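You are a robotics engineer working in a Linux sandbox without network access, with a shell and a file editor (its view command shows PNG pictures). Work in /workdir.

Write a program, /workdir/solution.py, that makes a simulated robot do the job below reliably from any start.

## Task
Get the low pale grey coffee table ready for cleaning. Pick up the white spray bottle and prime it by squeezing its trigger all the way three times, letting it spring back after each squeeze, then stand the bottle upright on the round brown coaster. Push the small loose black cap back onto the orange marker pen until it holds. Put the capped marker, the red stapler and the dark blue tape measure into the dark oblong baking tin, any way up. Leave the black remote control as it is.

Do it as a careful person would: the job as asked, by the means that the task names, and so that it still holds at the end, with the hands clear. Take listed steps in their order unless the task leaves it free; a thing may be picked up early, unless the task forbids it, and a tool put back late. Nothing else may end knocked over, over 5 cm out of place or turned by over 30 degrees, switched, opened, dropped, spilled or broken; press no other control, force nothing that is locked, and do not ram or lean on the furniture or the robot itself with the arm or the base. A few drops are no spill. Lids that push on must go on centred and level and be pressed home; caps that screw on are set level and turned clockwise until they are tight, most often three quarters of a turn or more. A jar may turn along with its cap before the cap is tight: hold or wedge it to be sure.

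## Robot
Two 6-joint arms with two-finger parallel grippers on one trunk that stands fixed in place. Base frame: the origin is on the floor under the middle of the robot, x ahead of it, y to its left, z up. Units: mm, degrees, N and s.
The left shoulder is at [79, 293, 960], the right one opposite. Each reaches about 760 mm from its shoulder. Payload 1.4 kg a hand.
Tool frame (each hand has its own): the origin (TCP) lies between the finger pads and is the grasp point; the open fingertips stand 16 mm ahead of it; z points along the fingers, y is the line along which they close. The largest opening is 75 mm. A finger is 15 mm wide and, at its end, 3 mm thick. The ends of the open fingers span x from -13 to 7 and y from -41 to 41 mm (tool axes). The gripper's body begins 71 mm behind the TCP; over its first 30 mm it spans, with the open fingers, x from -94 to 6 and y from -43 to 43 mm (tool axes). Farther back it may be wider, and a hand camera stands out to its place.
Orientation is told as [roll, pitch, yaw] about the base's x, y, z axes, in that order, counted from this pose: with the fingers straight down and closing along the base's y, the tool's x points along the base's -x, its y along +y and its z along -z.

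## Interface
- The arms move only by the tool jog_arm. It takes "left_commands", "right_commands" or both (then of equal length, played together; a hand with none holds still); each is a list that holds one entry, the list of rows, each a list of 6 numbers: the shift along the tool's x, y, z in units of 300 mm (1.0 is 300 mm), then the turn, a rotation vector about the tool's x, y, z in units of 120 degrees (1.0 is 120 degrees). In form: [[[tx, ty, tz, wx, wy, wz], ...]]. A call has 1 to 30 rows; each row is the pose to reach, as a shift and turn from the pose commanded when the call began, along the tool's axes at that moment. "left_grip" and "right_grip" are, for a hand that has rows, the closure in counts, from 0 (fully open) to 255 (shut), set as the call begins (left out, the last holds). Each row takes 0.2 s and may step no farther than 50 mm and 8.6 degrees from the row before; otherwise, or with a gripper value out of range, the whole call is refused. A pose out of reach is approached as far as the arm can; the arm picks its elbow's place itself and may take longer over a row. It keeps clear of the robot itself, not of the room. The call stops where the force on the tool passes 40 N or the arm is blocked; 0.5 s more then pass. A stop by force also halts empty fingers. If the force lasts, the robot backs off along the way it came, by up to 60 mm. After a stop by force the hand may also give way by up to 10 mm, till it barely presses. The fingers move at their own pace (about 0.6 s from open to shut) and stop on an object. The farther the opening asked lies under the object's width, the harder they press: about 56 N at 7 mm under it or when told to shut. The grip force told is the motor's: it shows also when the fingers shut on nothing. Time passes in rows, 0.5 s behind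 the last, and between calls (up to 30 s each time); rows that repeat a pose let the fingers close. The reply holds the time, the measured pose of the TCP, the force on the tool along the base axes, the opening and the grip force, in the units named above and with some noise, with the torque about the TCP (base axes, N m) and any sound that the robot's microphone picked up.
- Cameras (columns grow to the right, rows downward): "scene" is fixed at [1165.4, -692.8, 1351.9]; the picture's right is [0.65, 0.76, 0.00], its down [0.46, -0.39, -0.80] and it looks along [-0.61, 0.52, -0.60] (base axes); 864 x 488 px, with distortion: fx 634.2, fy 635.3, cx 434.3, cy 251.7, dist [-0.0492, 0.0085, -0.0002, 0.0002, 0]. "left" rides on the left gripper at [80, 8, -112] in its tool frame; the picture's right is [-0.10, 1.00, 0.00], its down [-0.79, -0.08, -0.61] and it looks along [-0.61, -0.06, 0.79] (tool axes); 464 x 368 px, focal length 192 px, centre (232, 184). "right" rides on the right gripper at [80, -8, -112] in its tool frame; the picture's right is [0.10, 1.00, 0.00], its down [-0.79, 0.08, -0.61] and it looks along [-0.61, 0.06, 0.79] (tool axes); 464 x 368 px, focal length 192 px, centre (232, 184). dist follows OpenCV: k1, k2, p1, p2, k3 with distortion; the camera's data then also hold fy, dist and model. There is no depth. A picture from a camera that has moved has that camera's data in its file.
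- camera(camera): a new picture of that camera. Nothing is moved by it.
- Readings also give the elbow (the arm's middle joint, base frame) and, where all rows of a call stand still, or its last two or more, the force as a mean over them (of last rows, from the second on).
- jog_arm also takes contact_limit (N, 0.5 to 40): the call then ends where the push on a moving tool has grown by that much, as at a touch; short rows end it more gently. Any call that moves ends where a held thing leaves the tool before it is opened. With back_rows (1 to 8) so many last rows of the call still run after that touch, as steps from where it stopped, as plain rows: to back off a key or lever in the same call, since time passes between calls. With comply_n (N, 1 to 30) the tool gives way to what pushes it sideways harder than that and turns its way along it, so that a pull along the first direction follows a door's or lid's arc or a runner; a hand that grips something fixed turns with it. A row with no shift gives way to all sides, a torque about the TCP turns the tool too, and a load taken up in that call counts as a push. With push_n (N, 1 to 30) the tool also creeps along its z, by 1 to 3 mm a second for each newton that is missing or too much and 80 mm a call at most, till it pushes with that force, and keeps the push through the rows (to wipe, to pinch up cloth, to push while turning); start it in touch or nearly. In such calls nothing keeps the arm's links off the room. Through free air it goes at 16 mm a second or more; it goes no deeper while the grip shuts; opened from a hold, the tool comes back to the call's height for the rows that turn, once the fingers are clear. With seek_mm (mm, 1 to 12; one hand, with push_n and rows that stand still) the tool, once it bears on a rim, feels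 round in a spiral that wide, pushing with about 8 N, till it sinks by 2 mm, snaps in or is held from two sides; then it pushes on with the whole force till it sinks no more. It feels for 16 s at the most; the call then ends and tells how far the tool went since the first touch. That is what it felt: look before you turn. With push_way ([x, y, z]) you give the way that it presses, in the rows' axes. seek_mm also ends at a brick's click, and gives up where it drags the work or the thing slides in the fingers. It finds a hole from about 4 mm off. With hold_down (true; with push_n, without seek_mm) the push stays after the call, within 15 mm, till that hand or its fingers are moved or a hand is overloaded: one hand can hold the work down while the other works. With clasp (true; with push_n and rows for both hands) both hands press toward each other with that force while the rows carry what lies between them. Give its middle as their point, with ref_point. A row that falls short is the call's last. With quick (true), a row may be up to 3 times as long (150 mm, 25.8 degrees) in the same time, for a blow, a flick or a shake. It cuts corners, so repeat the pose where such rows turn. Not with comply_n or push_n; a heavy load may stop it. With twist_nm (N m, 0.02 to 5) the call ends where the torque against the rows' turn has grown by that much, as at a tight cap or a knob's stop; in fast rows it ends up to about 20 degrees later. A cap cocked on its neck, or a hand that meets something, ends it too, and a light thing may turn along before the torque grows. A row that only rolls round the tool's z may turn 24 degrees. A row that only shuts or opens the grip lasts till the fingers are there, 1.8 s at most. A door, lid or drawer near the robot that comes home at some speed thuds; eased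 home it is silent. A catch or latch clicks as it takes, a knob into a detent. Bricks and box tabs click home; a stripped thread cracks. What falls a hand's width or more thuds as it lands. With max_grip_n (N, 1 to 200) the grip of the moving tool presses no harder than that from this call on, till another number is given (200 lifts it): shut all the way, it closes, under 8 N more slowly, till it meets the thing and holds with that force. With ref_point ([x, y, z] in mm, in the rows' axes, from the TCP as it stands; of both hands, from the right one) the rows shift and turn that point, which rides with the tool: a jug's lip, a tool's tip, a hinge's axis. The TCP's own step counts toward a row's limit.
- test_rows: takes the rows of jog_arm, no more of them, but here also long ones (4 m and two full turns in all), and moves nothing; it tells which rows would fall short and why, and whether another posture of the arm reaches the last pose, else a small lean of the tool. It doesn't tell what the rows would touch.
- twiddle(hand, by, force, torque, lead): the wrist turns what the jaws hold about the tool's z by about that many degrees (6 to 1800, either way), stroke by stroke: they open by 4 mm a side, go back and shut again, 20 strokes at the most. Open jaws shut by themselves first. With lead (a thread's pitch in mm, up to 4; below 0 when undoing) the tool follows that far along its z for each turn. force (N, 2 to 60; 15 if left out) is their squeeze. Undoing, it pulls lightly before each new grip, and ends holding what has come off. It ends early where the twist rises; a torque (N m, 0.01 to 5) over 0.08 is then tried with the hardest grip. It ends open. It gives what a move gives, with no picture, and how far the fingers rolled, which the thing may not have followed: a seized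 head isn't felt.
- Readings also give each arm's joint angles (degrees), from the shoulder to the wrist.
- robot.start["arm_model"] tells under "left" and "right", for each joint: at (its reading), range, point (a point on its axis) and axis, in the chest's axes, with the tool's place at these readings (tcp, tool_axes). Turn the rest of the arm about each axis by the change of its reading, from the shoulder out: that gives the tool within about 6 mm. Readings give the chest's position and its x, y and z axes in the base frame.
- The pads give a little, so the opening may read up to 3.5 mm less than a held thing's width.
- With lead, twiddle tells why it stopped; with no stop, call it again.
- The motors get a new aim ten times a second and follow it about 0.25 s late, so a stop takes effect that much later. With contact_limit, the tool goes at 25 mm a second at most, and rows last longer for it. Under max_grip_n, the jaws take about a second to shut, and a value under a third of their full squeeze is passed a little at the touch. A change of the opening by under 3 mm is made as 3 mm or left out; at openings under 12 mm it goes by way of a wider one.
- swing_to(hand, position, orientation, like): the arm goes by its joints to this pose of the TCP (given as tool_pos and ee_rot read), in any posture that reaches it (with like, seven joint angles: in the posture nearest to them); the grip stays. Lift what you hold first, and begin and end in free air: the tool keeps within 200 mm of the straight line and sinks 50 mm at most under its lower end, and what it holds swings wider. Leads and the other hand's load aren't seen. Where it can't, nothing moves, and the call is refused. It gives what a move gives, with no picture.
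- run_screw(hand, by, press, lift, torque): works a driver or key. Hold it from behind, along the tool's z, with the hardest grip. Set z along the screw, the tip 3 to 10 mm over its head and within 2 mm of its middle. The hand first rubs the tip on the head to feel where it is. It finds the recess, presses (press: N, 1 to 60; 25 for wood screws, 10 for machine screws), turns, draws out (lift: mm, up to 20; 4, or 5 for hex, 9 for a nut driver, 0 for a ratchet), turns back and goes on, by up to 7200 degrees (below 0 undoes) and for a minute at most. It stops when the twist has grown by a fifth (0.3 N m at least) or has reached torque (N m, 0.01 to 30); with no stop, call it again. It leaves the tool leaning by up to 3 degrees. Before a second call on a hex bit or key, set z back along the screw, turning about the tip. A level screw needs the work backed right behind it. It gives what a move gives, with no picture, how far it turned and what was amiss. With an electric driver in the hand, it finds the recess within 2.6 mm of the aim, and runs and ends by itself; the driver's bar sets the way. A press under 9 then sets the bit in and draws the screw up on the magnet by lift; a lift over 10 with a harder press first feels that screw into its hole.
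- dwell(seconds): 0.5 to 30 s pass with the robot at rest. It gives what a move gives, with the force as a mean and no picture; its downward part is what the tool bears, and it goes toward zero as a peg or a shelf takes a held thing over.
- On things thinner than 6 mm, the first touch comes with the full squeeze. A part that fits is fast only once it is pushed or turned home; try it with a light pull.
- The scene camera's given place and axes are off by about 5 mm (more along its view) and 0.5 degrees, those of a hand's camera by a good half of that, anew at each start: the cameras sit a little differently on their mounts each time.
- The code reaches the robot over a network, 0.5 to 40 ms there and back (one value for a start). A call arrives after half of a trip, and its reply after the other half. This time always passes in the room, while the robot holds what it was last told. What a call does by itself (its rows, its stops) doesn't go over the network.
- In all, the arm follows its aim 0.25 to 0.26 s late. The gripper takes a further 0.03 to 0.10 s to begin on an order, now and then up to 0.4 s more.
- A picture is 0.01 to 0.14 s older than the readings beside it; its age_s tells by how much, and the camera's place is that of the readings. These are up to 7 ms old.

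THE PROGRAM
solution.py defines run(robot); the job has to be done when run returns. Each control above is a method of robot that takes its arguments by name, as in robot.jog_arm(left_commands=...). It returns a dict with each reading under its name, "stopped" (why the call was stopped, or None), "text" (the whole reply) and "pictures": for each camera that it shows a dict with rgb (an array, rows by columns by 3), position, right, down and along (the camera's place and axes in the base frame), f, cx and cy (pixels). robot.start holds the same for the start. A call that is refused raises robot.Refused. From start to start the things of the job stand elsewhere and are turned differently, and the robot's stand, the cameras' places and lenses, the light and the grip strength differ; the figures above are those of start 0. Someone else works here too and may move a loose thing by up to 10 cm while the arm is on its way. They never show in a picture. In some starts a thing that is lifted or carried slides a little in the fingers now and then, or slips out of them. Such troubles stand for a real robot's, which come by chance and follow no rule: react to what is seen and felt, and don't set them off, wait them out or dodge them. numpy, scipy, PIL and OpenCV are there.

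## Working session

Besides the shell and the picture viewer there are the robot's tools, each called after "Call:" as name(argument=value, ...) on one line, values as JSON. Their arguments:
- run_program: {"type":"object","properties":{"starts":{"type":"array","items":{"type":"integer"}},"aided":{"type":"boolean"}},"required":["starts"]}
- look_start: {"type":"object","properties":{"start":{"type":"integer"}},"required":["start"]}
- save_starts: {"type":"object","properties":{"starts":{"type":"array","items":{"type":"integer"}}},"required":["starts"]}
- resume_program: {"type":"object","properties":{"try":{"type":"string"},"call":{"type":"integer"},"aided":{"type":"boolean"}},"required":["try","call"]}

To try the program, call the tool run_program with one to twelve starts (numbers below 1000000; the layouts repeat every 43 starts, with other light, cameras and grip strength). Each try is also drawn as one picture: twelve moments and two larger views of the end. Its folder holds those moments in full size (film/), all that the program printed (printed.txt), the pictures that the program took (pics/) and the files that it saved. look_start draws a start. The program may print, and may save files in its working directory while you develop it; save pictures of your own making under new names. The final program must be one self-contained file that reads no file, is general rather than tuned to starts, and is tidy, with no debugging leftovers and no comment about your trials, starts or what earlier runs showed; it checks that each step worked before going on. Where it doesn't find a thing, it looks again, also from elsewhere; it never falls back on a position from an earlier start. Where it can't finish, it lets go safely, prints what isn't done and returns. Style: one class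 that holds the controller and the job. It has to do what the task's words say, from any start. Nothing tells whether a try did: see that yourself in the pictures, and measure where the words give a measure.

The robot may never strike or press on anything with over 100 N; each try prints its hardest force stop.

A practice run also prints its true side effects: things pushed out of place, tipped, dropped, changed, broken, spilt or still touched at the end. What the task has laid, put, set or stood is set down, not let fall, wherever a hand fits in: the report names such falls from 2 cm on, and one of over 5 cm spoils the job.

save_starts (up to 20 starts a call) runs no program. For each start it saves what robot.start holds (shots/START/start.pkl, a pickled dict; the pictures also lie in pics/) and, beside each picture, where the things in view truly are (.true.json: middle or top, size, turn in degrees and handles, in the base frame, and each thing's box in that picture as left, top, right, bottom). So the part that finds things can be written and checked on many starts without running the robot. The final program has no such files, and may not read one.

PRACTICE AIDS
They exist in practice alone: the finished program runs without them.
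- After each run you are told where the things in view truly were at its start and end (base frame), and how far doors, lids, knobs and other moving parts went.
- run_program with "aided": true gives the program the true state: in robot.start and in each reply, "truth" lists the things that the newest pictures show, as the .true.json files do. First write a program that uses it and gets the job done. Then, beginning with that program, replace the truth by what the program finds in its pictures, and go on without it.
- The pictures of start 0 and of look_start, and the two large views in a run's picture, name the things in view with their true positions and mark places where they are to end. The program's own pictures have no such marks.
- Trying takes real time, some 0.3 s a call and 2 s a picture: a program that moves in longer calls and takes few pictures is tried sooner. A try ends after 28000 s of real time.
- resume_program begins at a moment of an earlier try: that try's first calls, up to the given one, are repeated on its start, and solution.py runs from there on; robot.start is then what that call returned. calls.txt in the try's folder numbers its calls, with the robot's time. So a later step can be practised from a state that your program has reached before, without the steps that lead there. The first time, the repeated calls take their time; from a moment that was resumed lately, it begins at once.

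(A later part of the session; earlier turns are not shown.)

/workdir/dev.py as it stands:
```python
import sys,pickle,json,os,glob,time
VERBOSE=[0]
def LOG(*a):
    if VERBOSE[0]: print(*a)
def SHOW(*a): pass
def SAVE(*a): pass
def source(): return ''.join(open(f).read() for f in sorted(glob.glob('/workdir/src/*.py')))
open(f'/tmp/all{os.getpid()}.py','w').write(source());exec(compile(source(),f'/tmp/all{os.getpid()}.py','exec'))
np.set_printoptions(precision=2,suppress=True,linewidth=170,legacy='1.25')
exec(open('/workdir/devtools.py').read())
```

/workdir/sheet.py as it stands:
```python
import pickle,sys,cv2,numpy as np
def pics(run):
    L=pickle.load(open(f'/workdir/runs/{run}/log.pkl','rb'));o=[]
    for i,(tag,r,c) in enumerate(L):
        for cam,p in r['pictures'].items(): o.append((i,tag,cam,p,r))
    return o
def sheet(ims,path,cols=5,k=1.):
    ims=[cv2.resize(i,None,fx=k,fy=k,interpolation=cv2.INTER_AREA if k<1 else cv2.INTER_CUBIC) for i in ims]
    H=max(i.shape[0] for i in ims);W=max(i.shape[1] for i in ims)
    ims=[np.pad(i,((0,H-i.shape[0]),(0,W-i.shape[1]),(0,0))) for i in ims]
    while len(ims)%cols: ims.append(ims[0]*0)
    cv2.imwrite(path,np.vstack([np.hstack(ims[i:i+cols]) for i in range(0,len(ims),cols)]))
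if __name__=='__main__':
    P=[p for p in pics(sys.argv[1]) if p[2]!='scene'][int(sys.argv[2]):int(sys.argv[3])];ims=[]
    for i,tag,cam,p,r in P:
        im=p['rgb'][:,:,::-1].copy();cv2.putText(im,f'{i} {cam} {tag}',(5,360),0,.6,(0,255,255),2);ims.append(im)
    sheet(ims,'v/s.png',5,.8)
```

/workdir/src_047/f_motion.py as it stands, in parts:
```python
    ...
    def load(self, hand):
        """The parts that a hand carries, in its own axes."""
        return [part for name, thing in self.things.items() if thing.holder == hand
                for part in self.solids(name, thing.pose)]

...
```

```bash
cd /workdir && cat src/g_handling.py
```

```text
    # Planning. A purpose is a function that tells what it costs to do a step with
    # a hand and a grip, after checking so many ways of doing it against the
    # obstacles (with 0, by reach alone). What can't be done costs infinitely much.

    def rest(self, name):
        """The way a thing rests on the table, or did when it was taken."""
        if name not in self.things:
            return 0
        holder = self.things[name].holder
        return self.arms[holder].rest if holder else way_of_resting(name, self.pose(name))

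    def reach(self, hand, poses):
        """What it costs an arm to work at each of some poses, and to draw back or rise from it."""
        poses = np.reshape(poses, (-1, 4, 4))
        postures = [self.readings_for(hand, near)
                    for near in (poses, poses @ shift(z=-STAND_OFF), shift(z=25) @ poses)]
        strains = sum(strain(hand, joints) for joints in postures)
        return 0.7 * strains + self.distrust(hand, *postures)

    def distrust(self, hand, *postures):
        """A cost for work that takes an arm near postures in which it had a mishap."""
        ways = [np.nan_to_num(np.min([travel(near, joints) for near in postures], axis=0))
                for joints in self.arms[hand].mishaps]
        return sum(2 * np.exp(-(way / 130) ** 2) + 4 * np.exp(-(way / 40) ** 2) for way in ways)

    def crowding(self, hand, pose, opening, obstacles, load=(), rise=0):
        """What it costs to work at a pose as near to the obstacles as it is. The hand
        also has to draw back from there, and to rise by some way with its load."""
        stops = [(pose, load), *((pose @ shift(z=-STAND_OFF * share), ()) for share in (1, 0.5)),
                 *((shift(z=height) @ pose, load) for height in range(rise, 10, -40))]
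        room = np.inf
        for near, carried in stops:
            joints = self.solve(hand, near, 2)
            if joints is None:
                return np.inf
            room = min(room, self.room(hand, joints, opening, obstacles, carried, 16),
                       gap(arm_shape(link_poses(hand, joints), opening)[1:], TRUNK, 24) - 8)
            if room <= 0:
                return np.inf
        tin = placed(self.pose("tin"), SHAPES["tin"]) if "tin" in self.things else []
        camera_in_tin = gap(placed(pose, ARM[6][3:]), tin, 5) < 5
        return 4 * ramp(room, 16, 0) ** 2 + 6 * camera_in_tin

    def taker(self, name, rest, purpose, *without):
        """A function that finds the best way (cost, hand, grip) to take a thing at a pose."""
        obstacles, known = self.obstacles(name, *SIDE, *without), {}

        def serves(hand, grip, most):
            key = hand, grip.pose.tobytes(), most
            if key not in known:
                known[key] = purpose(hand, grip, most)
            return known[key]

        def best(pose, most=400):
            def judge(hand, grip):
                straight = np.allclose(grip.pose, grip.entry)
                swept = [] if straight else self.solids(name, inverse(grip.pose))
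                cost = self.crowding(hand, pose @ grip.entry, grip.opening, obstacles, swept)
                if cost == np.inf:
                    return cost
                return cost + serves(hand, grip, 20) - serves(hand, grip, 0)

            options = [(cost + grip.cost + serves(hand, grip, 0), hand, grip)
                       for hand, arm in self.arms.items() if arm.held in (None, name)
                       for cost, grip in zip(self.reach(hand, pose @ entries), grips(name, rest))
                       if cost < np.inf and (grip.firm or purpose is any_grip)]
            return cheapest(options, judge, most)

        entries = np.reshape([grip.entry for grip in grips(name, rest)], (-1, 4, 4))
        return best

    def lays(self, hand, grip, name, costs, poses, most, base=None):
        """The cheapest of some poses to lay a thing at: the cost and the pose."""
        costs = costs + self.reach(hand, poses @ grip.pose)
        obstacles = most and self.obstacles(name, *SIDE, base if base == "coaster" else name)
        load = most and self.solids(name, inverse(grip.pose))
        return cheapest(zip(costs, poses), lambda pose: self.crowding(
            hand, pose @ grip.pose, grip.width + RELEASE, obstacles, load, DESCENTS[base][0]),
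            most, most // 5 + 1)[:2]

    def best_take(self, name, purpose, *without):
        """The best way (cost, hand, grip) to take a thing where it is, with some others gone."""
        return self.taker(name, self.rest(name), purpose, *without)(self.pose(name))

    def spots(self, name, rest, kept_free=()):
        """Poses on the table where a thing has room."""
        others = self.obstacles(name, *SIDE) + list(kept_free)
        if "tin" in self.things:
            others += placed(self.pose("tin"), SHAPES["tin"])
        grid = box(np.arange(200, 720, 25), np.arange(-480, 481, 25), (0,))
        grid = grid[self.outlying(grid[:, :2]) < 10]
        yaws = [0] if (name, rest) == ("cap", 0) else range(0, 360, 20)
        poses = [shift(*place) @ turn(Z, yaw) @ RESTS[name][rest] for place in grid for yaw in yaws]
        poses = [poses[i] for i in self.random.permutation(len(poses))[:3000]]
        free = [pose for pose in poses if gap(self.solids(name, pose), others, 25) >= 25]
        return np.reshape(free, (-1, 4, 4))

    def relayer(self, name, purpose):
        """A function that finds the cost and the pose of laying a thing on the
        table so that a hand can then take it for a purpose."""
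        here, rest = self.pose(name), self.rest(name)
        taker, spots = self.taker(name, rest, purpose), self.spots(name, rest)
        costs = np.array([taker(pose, 0)[0] + apart(pose, here)[0] / 200 for pose in spots])
        costs, spots = costs[costs < np.inf], spots[costs < np.inf]
        retake = functools.cache(lambda i: taker(spots[i], 20)[0])

        def best(hand, grip, most):
            def judge(i, pose):
                return retake(i) + self.lays(hand, grip, name, 0, pose[None], 1)[0]

            options = zip(costs + self.reach(hand, spots @ grip.pose), itertools.count(), spots)
            cost, _, pose = cheapest(options, judge, 5 * most, most // 5 + 1)
            return cost, pose

        return best

    # Taking and laying down.

    def hold(self, hand):
        """The grip that a hand has on its load."""
        arm = self.arms[hand]
        return Grip(inverse(self.things[arm.held].pose), None, arm.width, 0, 0, True)

    def confirm(self, camera, name):
        """Looks at a thing; raises unless it and its neighbours are about where they were."""
        before = {other: self.pose(other) for other, thing in self.things.items() if not thing.lost}
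        if name not in self.look(camera) or any(self.things[other].lost for other in before):
            self.look("scene")
        for other, pose in {name: self.pose(name), **before}.items():
            distance, angle = apart(pose, self.pose(other))
            near = apart(self.pose(name), self.pose(other))[0] < 250
            missing = f"the {other} was not where it had been"
            matters = other == name or (near and self.troubles.count(missing) < 2)
            if self.things[other].lost and matters:
                if other == name and missing in self.troubles:
                    self.lose(name)
                raise RuntimeError(missing)
            if (distance > 25 and near) or (other == name and angle > 15):
                self.wait(2.5)
                self.look(camera)
                raise RuntimeError(f"the {other} has been moved")

    def check_way(self, hand, pose, opening, *without):
        """Raises if something has got in the way of a tool at a pose."""
        joints = self.solve(hand, pose, 3)
        if joints is None or self.room(hand, joints, opening, self.obstacles(hand, *without),
                                       self.load(hand), 16) < -2.5:
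            raise RuntimeError("the hand has no room")

    def check_load(self, hand):
        """Looks how a thing now sits in a hand; it may have slid or pivoted a long way."""
        name = self.arms[hand].held
        self.loosen(name)
        views = [self.picture(camera) for camera in ("scene", hand)]
        if not any([name in self.study(view) for view in views]):
            sights = [self.sight(view, name) for view in views]
            pads = fingers(self.opening(hand) - 8)
            guesses = [held for slide in (0, 10, 20) for held in
                       shift(z=slide) @ turn(Y, range(-90, 91, 9)) @ self.things[name].pose
                       if not slide or gap(self.solids(name, held), pads, 1) < 0]
            votes = [support(name, self.tool(hand) @ held, in_hand(held), sights)
                     for held in guesses]
            held = guesses[np.argmax(votes)]
            LOG('pivot', name, round(max(votes),2), apart(held, self.things[name].pose))  #DEV
            if max(votes) > 0.15:
                self.register(name, held, in_hand(held), hand)
                for view in views:
                    self.study(view)
        for view in views: SHOW(self, view)  #DEV

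    def grasp(self, name, hand, grip):
        """Closes a hand on a thing, after looking at it twice on the way in."""
        arm = self.arms[hand]
        self.make_way(OTHER[hand], self.solve(hand, self.pose(name) @ grip.entry))
        self.set_grip(hand, grip.opening)
        self.move(hand, self.pose(name) @ grip.entry @ shift(z=-STAND_OFF))
        self.loosen(name)
        for back, pace, within in ((38, 12, 3), (18, 8, 1.8)):
            self.confirm(hand, name)
            self.check_way(hand, self.pose(name) @ grip.entry, grip.opening, name)
            self.glide(hand, self.pose(name) @ grip.entry @ shift(z=-back), pace, within)
        self.line(hand, self.pose(name) @ grip.entry, 5)
        held = inverse(self.tool(hand)) @ self.pose(name) @ grip.entry @ inverse(grip.pose)
        LOG('take', name, hand, 'off', to_twist(held @ grip.pose), 'grip', to_twist(grip.pose).round())  #DEV
        if apart(held, inverse(grip.pose))[0] > 7:
            raise self.mishap(hand, f"the fingers didn't get round the {name}")
        self.things[name].handled = True
        self.set_grip(hand, 0)
        LOG('width', self.opening(hand), grip.width, self.reply[hand+'_grip_force'])  #DEV
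        if abs(self.opening(hand) + 1 - grip.width) > 5:
            self.set_grip(hand, grip.opening)
            self.lose(name)
            raise self.mishap(hand, f"the fingers missed the {name}")
        held = shift(y=-(held @ grip.pose)[1, 3]) @ held
        arm.held, arm.width = name, self.opening(hand)
        arm.rest = way_of_resting(name, self.pose(name))
        self.register(name, held, in_hand(held), hand)

    def take(self, name, hand, grip):
        """Lifts a thing a little. One that slides far in the fingers is set down again."""
        self.grasp(name, hand, grip)
        self.glide(hand, shift(z=25) @ self.tool(hand), 8, 10)
        if name not in self.look(hand) and name != "cap":
            before = self.hold(hand).pose
            self.check_load(hand)
            if apart(before, self.hold(hand).pose)[0] > 12:
                self.sink(hand)
                raise RuntimeError(f"the {name} slid in the fingers")

    def lay(self, hand, target, base=None):
        """Sets a held thing down at a pose, given in the axes of a base if there is one."""
        arm, name = self.arms[hand], self.arms[hand].held

        def above(height):
            frame = self.pose(base) if base else np.eye(4)
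            return shift(z=height) @ frame @ target @ inverse(self.things[name].pose)

        self.make_way(OTHER[hand], self.solve(hand, above(0)))
        self.move(hand, above(DESCENTS[base][0]))
        before = above(0)
        self.check_load(hand)
        if base and self.things[base].lost:
            self.look("scene")
        # A base that is found in its place time after time merely doesn't show from here.
        moved = f"the {base or name} has moved"
        missing = base and self.things[base].lost and self.troubles.count(moved) < 4
        if missing or apart(before, above(0))[0] > 25:
            raise RuntimeError(moved)
        self.check_way(hand, above(0), arm.width + RELEASE, base if base == "coaster" else name)
        self.glide(hand, above(DESCENTS[base][1]), 10, 3)
        self.line(hand, above(-4), 4)
        LOG('lay', name, hand, 'off', to_twist(inverse(above(0)) @ self.tool(hand)))  #DEV
        if self.tool(hand)[2, 3] > above(18)[2, 3]:
            raise self.mishap(hand, f"the {name} met something on its way down")
        self.release(hand)

    def sink(self, hand):
        """Lowers a held thing straight to the table, and lets go."""
        height = lowest(self.solids(self.arms[hand].held)) - TABLE
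        self.line(hand, shift(z=-height - 3) @ self.tool(hand), 5)
        self.release(hand)

    def release(self, hand):
        self.relax(hand)
        self.let_go(hand, 6)
        self.set_grip(hand, self.arms[hand].width + RELEASE)
        self.glide(hand, self.tool(hand) @ shift(z=-STAND_OFF), 12)

    def put_aside(self, hand, kept_free=()):
        """Lays a held thing on a free place of the table, well within reach."""
        arm = self.arms[hand]
        spots = self.spots(arm.held, arm.rest, kept_free)
        costs = np.linalg.norm(spots[:, :2, 3] - MIDDLE, axis=1) / 80
        cost, pose = self.lays(hand, self.hold(hand), arm.held, costs, spots, 100)
        if cost == np.inf:
            raise RuntimeError(f"no free place for the {arm.held}")
        self.lay(hand, pose)

    def clear_beside(self, name):
        """Moves aside one of the job's loose things that keeps the hands from another."""
        for other in ("pen", "cap", "marker", "stapler", "tape"):
            if other != name and other in self.things and not self.things[other].holder:
                cost, hand, grip = self.best_take(name, any_grip, other)
                cost, *choice = self.best_take(other, any_grip) if cost < np.inf else (cost,)
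                if cost < np.inf:
                    joints = self.readings_for(hand, self.pose(name) @ grip.entry)
                    kept_free = arm_shape(self.links(hand, joints), 75)
                    self.take(other, *choice)
                    return self.put_aside(choice[0], kept_free)
        raise RuntimeError(f"no way to get hold of the {name}")

    def relay(self, name, purpose):
        """Shifts a thing on the table: to where it can be taken for a purpose, or else nearer."""
        relayer, hand = self.relayer(name, purpose), self.things[name].holder
        if not hand:
            cost, hand, grip = self.best_take(name, lambda *way: relayer(*way)[0])
            if cost == np.inf:
                cost, hand, grip = self.best_take(name, any_grip)
            if cost == np.inf:
                busy = any(arm.held for arm in self.arms.values())
                return self.empty_hands() if busy else self.clear_beside(name)
            self.take(name, hand, grip)
        cost, pose = relayer(hand, self.hold(hand), 60)
        LOG('relay', name, round(cost,2))  #DEV
        if cost < np.inf:
            self.lay(hand, pose)
        else:
            self.put_aside(hand)
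        self.look(hand)

    def ready(self, name, purpose):
        """Sees to it that a hand can take a thing for a purpose; returns the hand and the grip."""
        for shifts_left in (3, 2, 1, 0):
            if not self.things[name].holder:
                cost, *choice = self.best_take(name, purpose)
                LOG('ready', name, round(cost,2))  #DEV
                if cost < np.inf:
                    return choice
            if shifts_left:
                self.relay(name, purpose)
        raise RuntimeError(f"no good way to hold the {name}")

    def empty_hands(self):
        """Lays whatever the hands hold on the table."""
        for hand, arm in self.arms.items():
            if arm.held:
                self.put_aside(hand)

    def sink_loads(self):
        """The last resort to get the hands empty."""
        for hand, arm in self.arms.items():
            if arm.held:
                self.sink(hand)

    def serves(self, name, purpose):
        """Whether a thing is held in a way that serves a purpose well enough."""
        holder = self.things[name].holder
        return holder and purpose(holder, self.hold(holder), 60) < 8

    def fetch(self, name, purpose):
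        """Gets a thing into a hand in a way that serves a purpose; returns the hand."""
        if not self.serves(name, purpose):
            self.take(name, *self.ready(name, purpose))
        return self.things[name].holder
```

```bash
cd /workdir && ls shots | head -50 | tr '\n' ' '; echo; cat off.py | head -80; ls runs/047_start36/pics | tail -40 | tr '\n' ' '
```

```text
0 1 10 11 12 13 14 15 16 17 18 19 2 20 21 22 23 24 25 26 27 28 29 3 4 43 44 45 47 49 5 52 53 54 55 56 6 7 8 9 
from dev import *
class Fake:
    Refused=KeyError
    def __init__(s,n): s.start=pickle.load(open(f'/workdir/shots/{n}/start.pkl','rb'))
def setjoints(j,hand,q):
    s=-SIDE[hand];j.reply=dict(j.reply);j.reply[hand+'_joint angles']=[s*q[0],q[1],0,q[2],q[3],s*q[4]+90,s*q[5]]
def world(n):
    j=Job(Fake(n));T=true_poses(n)
    for k,p in T.items(): j.register(k,settled(k,p),on_table(k,p,1,1))
    for h in SIDE: setjoints(j,h,parked(h))
    j.field=ConvexHull([p[:2,3] for p in T.values()]).equations
    return j
def load(run,n):
    st,cam,raw=pickle.load(open(glob.glob(f'/workdir/runs/{run}*')[0]+'/ov/%03d.pkl'%n,'rb'));raw['rgb']=cv2.imdecode(raw['rgb'],1)
    j=Job.__new__(Job);j.__dict__.update(st);v=make_view(cam,raw);v.raw=raw;return j,v
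def shots(run):
    d=glob.glob(f'/workdir/runs/{run}*')[0];S=[]
    for r,c,raw in pickle.load(open(d+'/shots.pkl','rb')):
        v=make_view(c['camera'],raw);v.raw=raw;S.append((r,v))
    n=int(d.split('start')[-1]);return n,Job(Fake(n)),S
from sheet import sheet
def rest_at(j,h,aim):
    a=j.arms[h];q=aim
    for _ in range(3):
        L=j.links(h,q);b=yielding(L,carry(L[6],carry(j.things[a.held].pose,80*Z*(a.held=='bottle'))),WEIGHTS.get(a.held,0)*Z) if a.held and a.way.any() else 0
        q=aim-friction(L)*a.way-b
    return q
class Halt(BaseException): pass
class Dry:
    """follows commands exactly; stops at a picture"""
    Refused=KeyError;n=0
    def __init__(s,j): s.j=j
    def test_rows(s,**k): return {'text':''}
    def camera(s,**k): raise Halt
    def dwell(s,**k): return s.j.reply
    def swing_to(s,**k): return s.j.reply
    def jog_arm(s,**k):
        j=s.j;old=j.reply
        for h in SIDE:
            if h+'_commands' in k:
                r=np.array(k[h+'_commands'][0][-1]);P=j.arms[h].command@from_twist(np.r_[r[3:]*120,r[:3]*300]);setjoints(j,h,rest_at(j,h,joints_for(h,P)))
            if h+'_grip' in k: j.reply=dict(j.reply);j.reply[h+'_width']=max(75*(1-k[h+'_grip']/255),j.arms[h].width if j.arms[h].held else 0)
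        new=dict(j.reply,stopped=None,text='');j.reply=old;return new
def dry(run,n):
    if isinstance(n,str): j=Job.__new__(Job);j.__dict__.update(pickle.load(open(glob.glob(f'/workdir/runs/{run}*')[0]+f'/{n}.state','rb')))
    else: j,v=load(run,n);j.study(v)
    j.robot=Dry(j);return j
def explain(j,hand,q):
    L=j.links(hand,q);arm=arm_shape(L,j.opening(hand))[1:]+placed(L[6],j.load(hand))
    o={'trunk':TRUNK,'arm':arm_shape(j.links(OTHER[hand]),j.opening(OTHER[hand]))}|{n:j.solids(n) for n,t in j.things.items() if t.holder!=hand}
    return {k:round(gap(arm,p)) for k,p in o.items() if gap(arm,p)<60},'low',round(lowest(arm)-TABLE),'leeway',round(j.leeway({hand:q}))
def spy():
    old=Job.route
    def route(s,hand,goal,m,level):
        r=old(s,hand,goal,m,level)
        if not r and m<15 and level: LOG('NOLEVEL')
        if not r and m<15 and not level: LOG("NOPATH",hand,s.joints(hand).round(),explain(s,hand,s.joints(hand)),goal.round(),explain(s,hand,goal))
        return r
    Job.route=route
245_scene.json 245_scene.png 246_right.json 246_right.png 247_left.json 247_left.png 270_left.json 270_left.png 276_scene.json 276_scene.png 277_right.json 277_right.png 286_right.json 286_right.png 291_right.json 291_right.png 294_right.json 294_right.png 302_right.json 302_right.png 305_scene.json 305_scene.png 306_right.json 306_right.png 315_right.json 315_right.png 322_left.json 322_left.png 325_left.json 325_left.png 333_left.json 333_left.png 336_scene.json 336_scene.png 337_left.json 337_left.png 346_left.json 346_left.png 351_scene.json 351_scene.png 
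```

View /workdir/runs/047_start36/film.png

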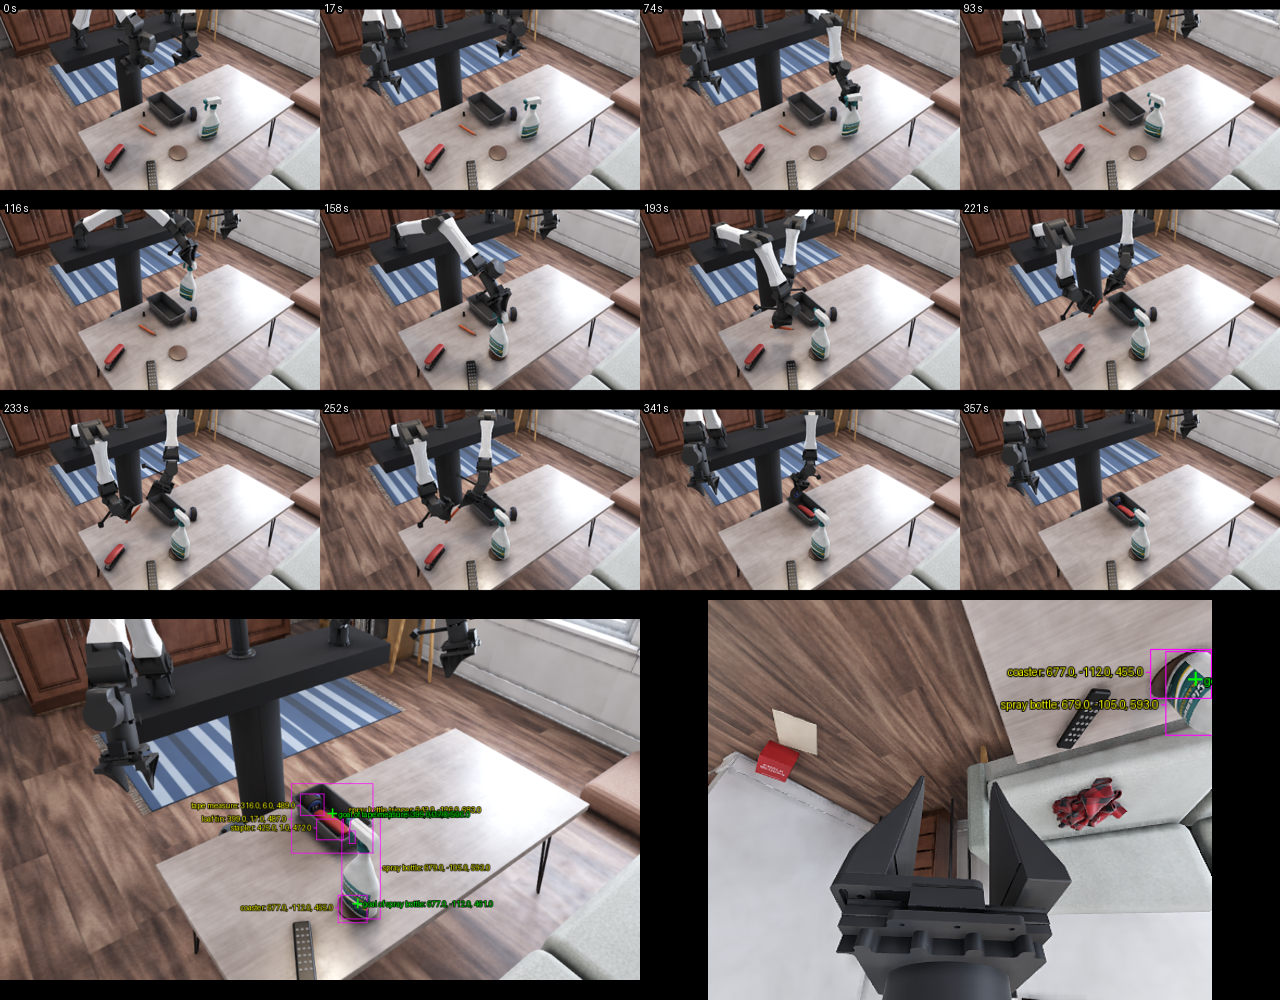

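```bash
cd /workdir && cat src/f_motion.py
```

```text
    # Moving the arms.

    def readings_for(self, hand, poses):
        """The joint readings at which a tool is truly at one or many poses."""
        return joints_for(hand, inverse(self.trunk()) @ poses) - self.bias(hand)

    def solve(self, hand, pose, excess=0):
        """The joint readings for a pose; None if it is out of reach."""
        joints = self.readings_for(hand, pose)
        in_range = (LOWEST - excess <= joints) & (joints <= HIGHEST + excess)
        return joints if in_range.all() else None

    def solids(self, name, pose=None):
        pose = self.pose(name) if pose is None else pose
        return placed(pose, TIN_WALLS if name == "tin" else SHAPES[name])

    def obstacles(self, *without):
        """The trunk, and the arms and things but for those named and what they hold."""
        parts = list(TRUNK)
        for hand in SIDE.keys() - without:
            parts += arm_shape(self.links(hand), self.opening(hand))
        for name, thing in self.things.items():
            if name not in without and thing.holder not in without:
                parts += self.solids(name)
        for name, pose in self.packed.items():
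            parts += self.solids(name, self.pose("tin") @ pose)
        return parts

    def load(self, hand):
        """The parts that a hand carries, in its own axes."""
        return [part for name, thing in self.things.items() if thing.holder == hand
                for part in self.solids(name, thing.pose)]

    def room(self, hand, joints, opening, obstacles, load=(), credit=8):
        """How far an arm and its load stay from the obstacles and the table.

        Fingers and load may go down to the table; they count as higher by a credit.
        """
        links = self.links(hand, joints)
        arm, load = arm_shape(links, opening)[1:], placed(links[6], load)
        heights = np.array([part.points[:, 2].min() - TABLE for part in arm + load])
        heights[len(arm) - 6:] += credit
        return min(gap(arm + load, obstacles), heights.min())

    def leeway(self, aims):
        """How far apart the robot's controller takes the arms to be at commanded joints."""
        shapes = {hand: arm_shape(link_poses(hand, aims[hand] if hand in aims else self.aim(hand)),
                                  self.opening(hand)) for hand in SIDE}
        return min(gap(*shapes.values()), *(gap(shapes[hand][1:], TRUNK) for hand in aims))

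    def mishap(self, hand, what, joints=None):
        """Returns the error for a mishap, and has later plans avoid the arm's posture."""
        self.arms[hand].mishaps.append(self.joints(hand) if joints is None else joints)
        return RuntimeError(what)

    def aim(self, hand):
        return joints_for(hand, self.arms[hand].command)

    def send(self, commands, **options):
        """Plays lists of commanded poses, one for each moving hand; returns any stop."""
        rows = {}
        for hand, poses in commands.items():
            back = inverse(self.arms[hand].command)
            twists = np.array([to_twist(back @ pose) for pose in poses])
            rows[hand + "_commands"] = [np.c_[twists[:, 3:] / 300, twists[:, :3] / 120].tolist()]
        if max(np.abs(row).max() for row in rows.values()) > 0.03:
            verdict = self.robot.test_rows(**rows)["text"]
            if "would fall short" in verdict:
                LOG(verdict[:600])  #DEV
                raise self.mishap(hand, "the arm can't follow its path",
                                  joints_for(hand, poses[-1]))
        self.note(self.robot.jog_arm(**rows, **options))
        stopped = self.reply["stopped"] or ("out of reach" in self.reply["text"] and "out of reach")
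        for hand, arm in self.arms.items():
            if stopped:  # A stop voids the commanded poses of both arms.
                arm.command, arm.adrift = tool_reading(self.reply, hand), True
            elif hand in commands:
                arm.command = commands[hand][-1]
        if stopped: LOG('STOP', stopped, [l for l in self.reply['text'].split('\n') if 'reach' in l])  #DEV
        self.check_holds()
        return stopped

    def drive(self, hand, path, pace, **options):
        """Takes an arm along a path of joint readings, pace mm a row; returns any stop.

        The command leads the path by the joints' friction, by the load and by
        the sag that was left after the last move.
        """
        arm, aims, middle = self.arms[hand], [], 0 * Z
        if arm.held:
            middle = carry(self.things[arm.held].pose, 80 * Z * (arm.held == "bottle"))
        for before, joints in zip(path, path[1:]):
            arm.way = np.where(abs(joints - before) > 0.08, np.sign(joints - before), arm.way)
            links = self.links(hand, joints)
            weight = WEIGHTS.get(arm.held, 0) * Z
            bearing = yielding(links, carry(links[6], middle), weight)
            aims.append(joints + arm.sag + bearing + friction(links) * arm.way)
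        poses = paced([arm.command] + [tool_at(hand, aim) for aim in aims], pace)
        poses.append(poses[-1])
        turned = sum(angle for _, angle in map(apart, poses, poses[1:]))
        for chunk in np.array_split(poses, int(max(len(poses) / 30.5, turned / 130)) + 1):
            stopped = self.send({hand: chunk}, **options)
            if stopped:
                arm.way = np.zeros(6)
                return stopped
        print(json.dumps([hand,arm.held,*[x.tolist() for x in (path[0],path[-1],aims[-1],self.joints(hand),arm.way,yielding(links, carry(links[6], middle), Z))],self.reply['t']]),file=open('drive.txt','a'))  #DEV
        arm.sag = np.clip(arm.sag + 0.65 * (path[-1] - self.joints(hand)), -MOST_SAG, MOST_SAG)
        arm.adrift = arm.adrift or travel(path[-1], self.joints(hand)) > 70
        return None

    def line(self, hand, goal, pace=20, **options):
        """Takes a tool straight to a pose; returns any stop."""
        path = [self.solve(hand, pose, 3) for pose in between(self.tool(hand), goal, 10)]
        if any(joints is None for joints in path):
            raise self.mishap(hand, "a pose is out of reach")
        return self.drive(hand, [self.joints(hand)] + path, pace, **options)

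    def glide(self, hand, goal, pace=20, within=np.inf):
        """Takes a tool straight through free air, and corrects it till it is near enough."""
        allowed = within + WEIGHTS.get(self.arms[hand].held, 0)
        for _ in range(4):
            stopped = self.line(hand, goal, pace)
            distance, angle = apart(self.tool(hand), goal)
            LOG('glide', hand, round(distance,1), round(angle,1))  #DEV
            if stopped or distance > allowed + 12 or (distance < within and angle < within / 2):
                break
        if stopped or distance > allowed + 6:
            raise self.mishap(hand, "the arm met something")

    def relax(self, hand):
        """Commands an arm to where it is, so that it neither bears nor presses."""
        arm = self.arms[hand]
        arm.sag = arm.way = np.zeros(6)
        self.send({hand: paced([arm.command, tool_at(hand, self.joints(hand))], 15)[-30:]})

    def route(self, hand, goal, margin, level):
        """A path of joint readings that keeps a margin from everything, or None.

        Near its ends the path may be as close to things as the ends are. A level
        path keeps the load upright, and close over the table where it can.
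        """
        start, obstacles, load = self.joints(hand), self.obstacles(hand), self.load(hand)

        def room(joints):
            return min(self.room(hand, joints, self.opening(hand), obstacles, load),
                       self.leeway({hand: joints}) + 15)

        ends = [(joints, room(joints)) for joints in (start, goal)]

        def spare(joints):
            return -1 if joints is None else room(joints) - min(
                margin, *(free - 4 + margin / 160 * travel(end, joints) for end, free in ends))

        def leg(i, j):
            if level:
                return [self.solve(hand, pose, 2) for pose in between(tools[i], tools[j], 12)]
            return np.linspace(stops[i], stops[j], int(travel(stops[i], stops[j]) / 12) + 2)[1:]

        def is_free(postures):
            checked, free = postures[0], 0
            for joints in postures:
                if joints is None or travel(checked, joints) > free:
                    checked, free = joints, spare(joints)
                    if free < 0:
                        return False
            return True

        stops = [start, goal]
        stops += [stop for stop in self.waypoints(hand, goal, level) if spare(stop) > 0]
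        tools = self.links(hand, np.array(stops))[6]
        heights = np.zeros(len(stops))
        if level:
            heights = (tools @ self.things["bottle"].pose)[:, 2, 3] - TABLE
        queue, paths = [(0, 0, 0)], {}
        while queue and 1 not in paths:
            cost, before, i = heapq.heappop(queue)
            if i in paths or (i and not is_free(leg(before, i))):
                continue
            paths[i] = [*paths[before], *leg(before, i)] if i else [start]
            for j, stop in enumerate(stops):
                height = (heights[i] + heights[j]) / 2
                length = travel(stops[i], stop) * max(1, height / CARRY_HEIGHTS[0])
                detour = length + travel(stop, goal) - travel(stops[i], goal)
                heapq.heappush(queue, (cost + detour + 25 * (j != 1), i, j))
        return paths.get(1)

    def waypoints(self, hand, goal, level):
        """Joint readings that a path to a goal might go by; None for those out of reach."""
        start = self.joints(hand)
        poses = [pose for tool in self.links(hand, np.array([start, goal]))[6]
                 for way in (40, 90, 160) for pose in (shift(z=way) @ tool, tool @ shift(z=-way))]
        for centre in [start, goal, (start + goal) / 2, parked(hand)] * 9:
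            joints = np.clip(centre + self.random.normal([0, -15, 5, 0, 0, 0], 18), LOWEST, HIGHEST)
            poses.append(self.links(hand, joints)[6])
        if level:
            grip = self.hold(hand).pose
            poses = [shift(*bottle[:2, 3], TABLE + height) @ turn(Z, heading(bottle[:2, 0])) @ grip
                     for bottle in poses @ inverse(grip) for height in CARRY_HEIGHTS]
        return [self.solve(hand, pose) for pose in poses]

    def move(self, hand, goal):
        """Takes an arm through free air to a pose, or to given joint readings."""
        arm = self.arms[hand]
        goal = self.solve(hand, goal, 2) if goal.ndim == 2 else goal
        if goal is None:
            raise RuntimeError("a pose is out of reach")
        if arm.adrift and self.room(hand, self.joints(hand), self.opening(hand),
                                    self.obstacles(hand), self.load(hand)) > 20:
            self.anchor(hand)
        ways = [(22, True), (14, True)] if arm.held == "bottle" else []
        ways += [(28, False), (20, False), (10, False)]
        path = next(filter(None, (self.route(hand, goal, *way) for way in ways)), None)
        if not path:
            raise self.mishap(hand, "no free path", goal)
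        if self.drive(hand, path, 28 if arm.held else 42):
            raise RuntimeError("the arm met something")

    def anchor(self, hand):
        """Makes the robot's commanded pose, vague after a stop, the one on record."""
        arm, reading = self.arms[hand], tool_reading(self.reply, hand)
        if apart(arm.command, reading)[0] > 35 + 15 * WEIGHTS.get(arm.held, 0):
            arm.command, arm.sag = reading, np.zeros(6)
        rotation = Rotation.from_matrix((arm.command @ FINGERS_DOWN)[:3, :3])
        angles = rotation.as_euler("xyz", degrees=True)
        try:
            self.note(self.robot.swing_to(
                hand=hand, position=arm.command[:3, 3].tolist(), orientation=angles.tolist(),
                like=list(self.reply[hand + "_joint angles"])))
            arm.adrift = False
        except self.robot.Refused as refusal:
            LOG('anchor refused', refusal)  #DEV
            arm.adrift = True

    def park(self, hand):
        if travel(self.joints(hand), parked(hand)) > 60:
            self.move(hand, parked(hand))

    def outlying(self, places):
        """How far places (x, y) are outside the field where things may be laid."""
        return np.maximum((places @ self.field[:, :2].T + self.field[:, 2]).max(axis=1), 0)

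    def make_way(self, hand, goal, margin=60):
        """Takes an arm, with any load over the table, out of the other's way to a goal."""
        if not self.arms[hand].held or goal is None:
            return self.park(hand)
        other, tool, load = OTHER[hand], self.tool(hand), self.load(hand)
        obstacles = self.obstacles(hand)
        swept = [part for joints in np.linspace(self.joints(other), goal, 4)
                 for part in arm_shape(self.links(other, joints), 75)]
        places = box(range(280, 560, 40), range(-480, 481, 40), TABLE + np.array([110, 190, 290]))
        poses = np.array([shift(*place - tool[:3, 3]) @ spun(tool, spin)
                          for place in places for spin in (-60, -30, 0, 30, 60)])
        postures = self.readings_for(hand, poses)
        costs = strain(hand, postures) + self.outlying(poses[:, :2, 3]) / 30

        def judge(joints):
            links = self.links(hand, joints)
            free = (gap(arm_shape(links, 14) + placed(links[6], load), swept, margin) >= margin
                    and self.room(hand, joints, 14, obstacles, load) > 35)
            return 0 if free else np.inf

        options = [(cost + travel(self.joints(hand), joints) / 300, joints)
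                   for cost, joints in zip(costs, postures) if cost < np.inf]
        cost, joints = cheapest(options, judge, 1000, 1)[:2]
        return self.move(hand, joints if cost < np.inf else parked(hand))

    def set_grip(self, hand, opening, force=200):
        counts = int(np.clip(round(255 * (1 - opening / 75)), 0, 255))
        self.send({hand: [self.arms[hand].command] * 2}, max_grip_n=force,
                  **{hand + "_grip": counts})

    def wait(self, seconds):
        self.note(self.robot.dwell(seconds=seconds))
        self.check_holds()

    def check_holds(self):
        """Raises if a thing has left the fingers; it is then sought under the hand."""
        for hand, arm in self.arms.items():
            if arm.held and self.opening(hand) < arm.width - 5:
                name = arm.held
                self.let_go(hand, 60)
                self.lose(name)
                raise RuntimeError(f"the {name} slipped from the fingers")

    def let_go(self, hand, doubt):
        """Notes that what a hand held now rests on the table."""
        arm = self.arms[hand]
        pose = settled(arm.held, self.pose(arm.held))
        if arm.held == "bottle" and np.linalg.norm((pose - self.pose("coaster"))[:2, 3]) < 30:
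            pose = shift(z=6) @ pose
        self.register(arm.held, pose, on_table(arm.held, pose, doubt, doubt))
        arm.held, arm.sag = None, np.zeros(6)

    # Looking.

    def picture(self, camera):
        return make_view(camera, self.robot.camera(camera=camera)["pictures"][camera])

    def look(self, camera):
        """Takes a picture and returns the names of the things seen in it."""
        view = self.picture(camera)
        seen = self.study(view)
        SHOW(self, view)  #DEV
        return seen

    def survey(self):
        """Looks over the table with all cameras, to find the things and the robot's errors."""
        for hand in SIDE:
            self.anchor(hand)
            self.set_grip(hand, 75)
            self.glide(hand, shift(z=max(10, 830 - self.tool(hand)[2, 3])) @ self.tool(hand), 40)
            self.park(hand)
        shots = [(self.reply, self.picture("scene"))]
        for hand, side in SIDE.items():
            for x, y, yaw, tilt, roll in SURVEY:
                self.move(hand, aimed((x, y * side, 820), yaw * side, tilt, roll * side))
                shots.append((self.reply, self.picture(hand)))
            self.park(hand)
        SAVE('shots', shots)  #DEV
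        self.interpret(shots)
        self.chart_table(shots)

    def interpret(self, shots):
        """Digests the survey's pictures in several orders and keeps the best supported
        outcome, since a false match early on spoils the matches after it."""
        (scene, *views), outcomes = shots, []
        crossed = views[len(SURVEY):] + views[:len(SURVEY)]
        for order in (shots, [scene, *crossed], [scene, *views[::-1]], [scene, *crossed[::-1]],
                      [*views[::-1], scene]):
            self.forget()
            self.digest(order)
            score = sum(min(thing.sightings, 6) + 2 for thing in self.things.values())
            LOG('outcome', score, len(self.things))  #DEV
            outcomes.append((score - len(outcomes), self.error, self.spread, self.things))
            if score >= 57:
                break
        score, self.error, self.spread, self.things = max(outcomes, key=lambda outcome: outcome[0])
        if score < 25:
            self.forget()
            raise RuntimeError("too few things show on the table")

    def chart_table(self, shots):
        """Notes the field where things may be laid: among the things, and on bare
        table between the arms, well away from its edges."""
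        now, votes = self.reply, 0
        grid = np.stack(np.meshgrid(np.arange(100, 700, 10), np.arange(-400, 400, 10),
                                    [TABLE]), axis=-1)[:, :, 0]
        for self.reply, view in shots:
            seen = carry(inverse(self.eye(view.camera)), grid)
            pixels = np.clip(project(view, seen), -10, 2000)
            clear = self.clear_view(view, "tin")
            usable = look_up(view, clear[None], 0, pixels) & (seen[..., 2] > 40)
            votes = votes + usable * (sample(view.pale, pixels) - 0.6)
        self.reply = now
        bare = grid[minimum_filter(votes, 17, mode="constant") > 0]
        SAVE('votes', votes)  #DEV
        places = [self.pose(name)[:2, 3] for name in self.things]
        self.field = ConvexHull([*bare[:, :2], *places]).equations

    def digest(self, shots):
        """Goes over the survey's pictures three times, each time from better guesses."""
        now = self.reply
        for wanted in (PLAIN_THINGS, PLAIN_THINGS, ()):
            if not wanted:
                for name in PLAIN_THINGS + FAINT_THINGS:
                    self.elect(name, shots)
            self.spread += 0.1 * self.prior
            for name, thing in self.things.items():
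                self.register(name, thing.pose, on_table(name, thing.pose, 6, 3))
            for reply, view in shots:
                self.note(reply)
                if view.camera in SIDE:
                    self.match_fingers(view)
                self.study(view, 0)
                for name in wanted:
                    if name not in self.things:
                        self.seek(view, name, np.inf)
                if not wanted: SHOW(self, view)  #DEV
            LOG('sightings', {n: t.sightings for n, t in self.things.items()})  #DEV
            if wanted:
                self.things = {name: thing for name, thing in self.things.items()
                               if thing.sightings > 1}
        self.note(now)

    def elect(self, name, shots):
        """Of the poses that single pictures suggest for a thing, takes the best supported."""
        poses, sights = [self.things.pop(name).pose] if name in self.things else [], []
        for self.reply, view in shots:
            sights.append(self.sight(view, name))
            score, pose = search(*sights[-1], name, RESTS[name][:1], 0, np.inf)
            if score > 0.62 and all(np.max(apart(pose, known)) > 8 for known in poses):
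                poses.append(pose)
        slop = np.diag([0.5, 0.5, 0.5, 2, 2, 2])
        votes = [support(name, pose, on_table(name, pose, 3.5, 2) + slop, sights) for pose in poses]
        LOG('elect', name, [(round(v,2), *p[:2,3].round(), round(heading(p[:2,0]+p[:2,2]))) for v,p in zip(votes,poses)])  #DEV
        if max(votes, default=0) > 0.2:
            pose = poses[np.argmax(votes)]
            self.register(name, pose, on_table(name, pose, 6, 3))

    def viewpoints(self, hand, name):
        """Tool poses to look for a thing from: first on its last place, then on all the table."""
        poses = [aimed((x, y * SIDE[hand], 820), yaw * SIDE[hand], tilt, roll * SIDE[hand])
                 for x, y, yaw, tilt, roll in SURVEY]
        if name in self.things:
            place = self.pose(name)[:3, 3]
            yaw = heading(place - arm_base(hand))
            near = [aimed(place, yaw + swing, tilt) @ shift(x=-50, z=-back)
                    for swing in (0, 35, -35) for back, tilt in ((170, 10), (200, 35), (330, 25))]
            near = [pose for pose in near if np.isfinite(self.reach(hand, pose)[0]) and self.room(
                hand, self.readings_for(hand, pose), 75, self.obstacles(hand)) > 45 and (
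                name != "bottle" or pose[2, 3] > TABLE + 300)]
            poses = near[::2][:3] + poses
        return poses

    def find(self, name):
        """Looks for a thing that isn't where it was, from more and more places."""
        def shows(camera):
            view = self.picture(camera)
            found = name in self.study(view) or self.seek(view, name, np.inf)
            SHOW(self, view, 'find ' + name)  #DEV
            return found

        if name in self.things:
            self.things[name].sought = True
            self.wait(1.5)
        self.withdraw()
        if shows("scene"):
            return
        place = self.pose(name)[:3, 3] if name in self.things else np.zeros(3)
        for hand in sorted(SIDE, key=lambda hand: np.linalg.norm(place - arm_base(hand))):
            if not self.arms[hand].held:
                self.set_grip(hand, 75)
                for pose in self.viewpoints(hand, name):
                    self.make_way(OTHER[hand], self.solve(hand, pose))
                    self.move(hand, pose)
                    if shows(hand):
                        return
                self.park(hand)
                if shows("scene"):
                    return
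        if name in self.things:
            self.things[name].handled = True  # It may have been knocked over.
        raise RuntimeError(f"the {name} can't be found")

    def locate(self, *names):
        """Finds those of the named things whose place isn't known."""
        for name in names:
            if name not in self.things or self.things[name].lost:
                self.find(name)
```

```bash
cd /workdir && python - <<'E'
import cv2,numpy as np,glob
ims=[]
for r,fs in (('047_start36',['270_left','277_right','286_right','306_right','315_right','337_left']),):
    for f in fs:
        c=cv2.imread(f'runs/{r}/pics/{f}.png');c=np.clip(255*(c/255.)**.7,0,255).astype(np.uint8);cv2.putText(c,f,(5,22),0,.6,(0,255,255),2);ims.append(c)
cv2.imwrite('v/o.jpg',np.vstack([np.hstack(ims[i:i+3]) for i in range(0,6,3)]))
E
python - <<'E'
import pickle
s=pickle.load(open('/workdir/shots/0/start.pkl','rb'))
for j in s['arm_model']['left']['joints'] if isinstance(s['arm_model']['left'],dict) and 'joints' in s['arm_model']['left'] else [s['arm_model']['left']]: print(j)
E
grep -n -i "short\|reach" runs/047_start32/calls.txt | head; cat dev.py | head -40
```

```text
{'at': [20.23, 32.12, 0.0, 109.16, 37.94, 89.56, 20.34], 'range': [[-148.0, 173.0], [-88.0, 118.0], [0.0, 0.0], [2.0, 175.0], [-88.0, 88.0], [2.0, 178.0], [-118.0, 118.0]], 'point': [[60.0, 300.0, -40.9], [78.8, 293.1, 0.0], [78.8, 293.1, 0.0], [210.5, 244.5, 223.6], [398.2, 175.3, 70.0], [436.2, 161.3, -3.5], [399.5, 174.6, -39.3]], 'axis': [[0.0, 0.0, -1.0], [0.3458, 0.9383, 0.0], [0.0, 0.0, 0.0], [0.3458, 0.9383, 0.0], [0.3458, 0.9383, 0.0], [0.9382, -0.3458, 0.0137], [-0.0102, 0.0119, 0.9999]], 'slides': [False, False, False, False, False, False, False], 'tcp': [356.9, 172.9, -170.7], 'tool_axes': [[-0.9999, -0.002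, -0.0102], [-0.0018, 0.9999, -0.0119], [0.0102, -0.0119, -0.9999]]}
import sys,pickle,json,os,glob,time
VERBOSE=[0]
def LOG(*a):
    if VERBOSE[0]: print(*a)
def SHOW(*a): pass
def SAVE(*a): pass
def source(): return ''.join(open(f).read() for f in sorted(glob.glob('/workdir/src/*.py')))
open(f'/tmp/all{os.getpid()}.py','w').write(source());exec(compile(source(),f'/tmp/all{os.getpid()}.py','exec'))
np.set_printoptions(precision=2,suppress=True,linewidth=170,legacy='1.25')
exec(open('/workdir/devtools.py').read())
```

View /workdir/v/o.jpg

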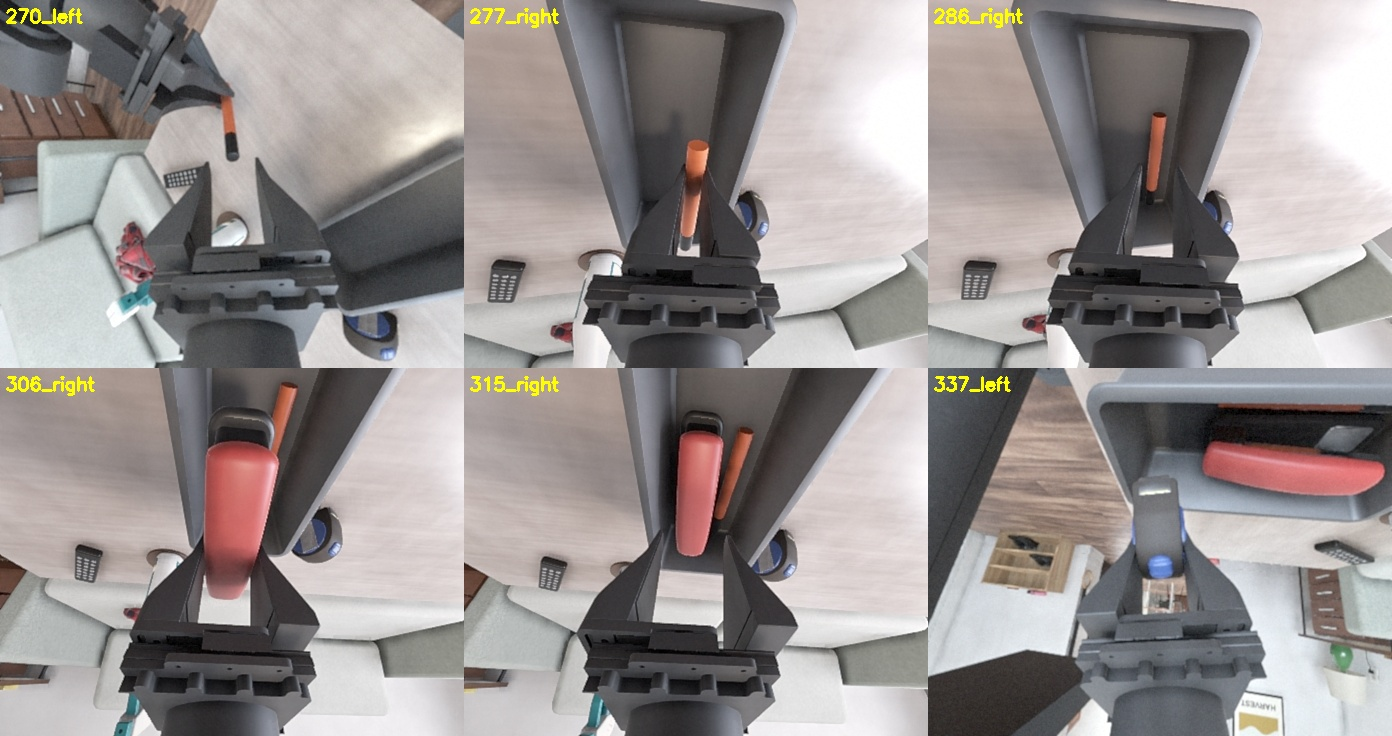

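Call:
save_starts(starts=[30,31,32,33,34,35,36,37,38,39,40,41])

```text
shots/30: start.pkl, pics/000_scene.true.json, pics/000_right.true.json, pics/000_left.true.json
shots/31: start.pkl, pics/000_scene.true.json, pics/000_right.true.json, pics/000_left.true.json
shots/32: start.pkl, pics/000_scene.true.json, pics/000_right.true.json, pics/000_left.true.json
shots/33: start.pkl, pics/000_scene.true.json, pics/000_right.true.json, pics/000_left.true.json
shots/34: start.pkl, pics/000_scene.true.json, pics/000_right.true.json, pics/000_left.true.json
shots/35: start.pkl, pics/000_scene.true.json, pics/000_right.true.json, pics/000_left.true.json
shots/36: start.pkl, pics/000_scene.true.json, pics/000_right.true.json, pics/000_left.true.json
shots/37: start.pkl, pics/000_scene.true.json, pics/000_right.true.json, pics/000_left.true.json
shots/38: start.pkl, pics/000_scene.true.json, pics/000_right.true.json, pics/000_left.true.json
shots/39: start.pkl, pics/000_scene.true.json, pics/000_right.true.json, pics/000_left.true.json
shots/40: start.pkl, pics/000_scene.true.json, pics/000_right.true.json, pics/000_left.true.json
shots/41: start.pkl, pics/000_scene.true.json, pics/000_right.true.json, pics/000_left.true.json
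```

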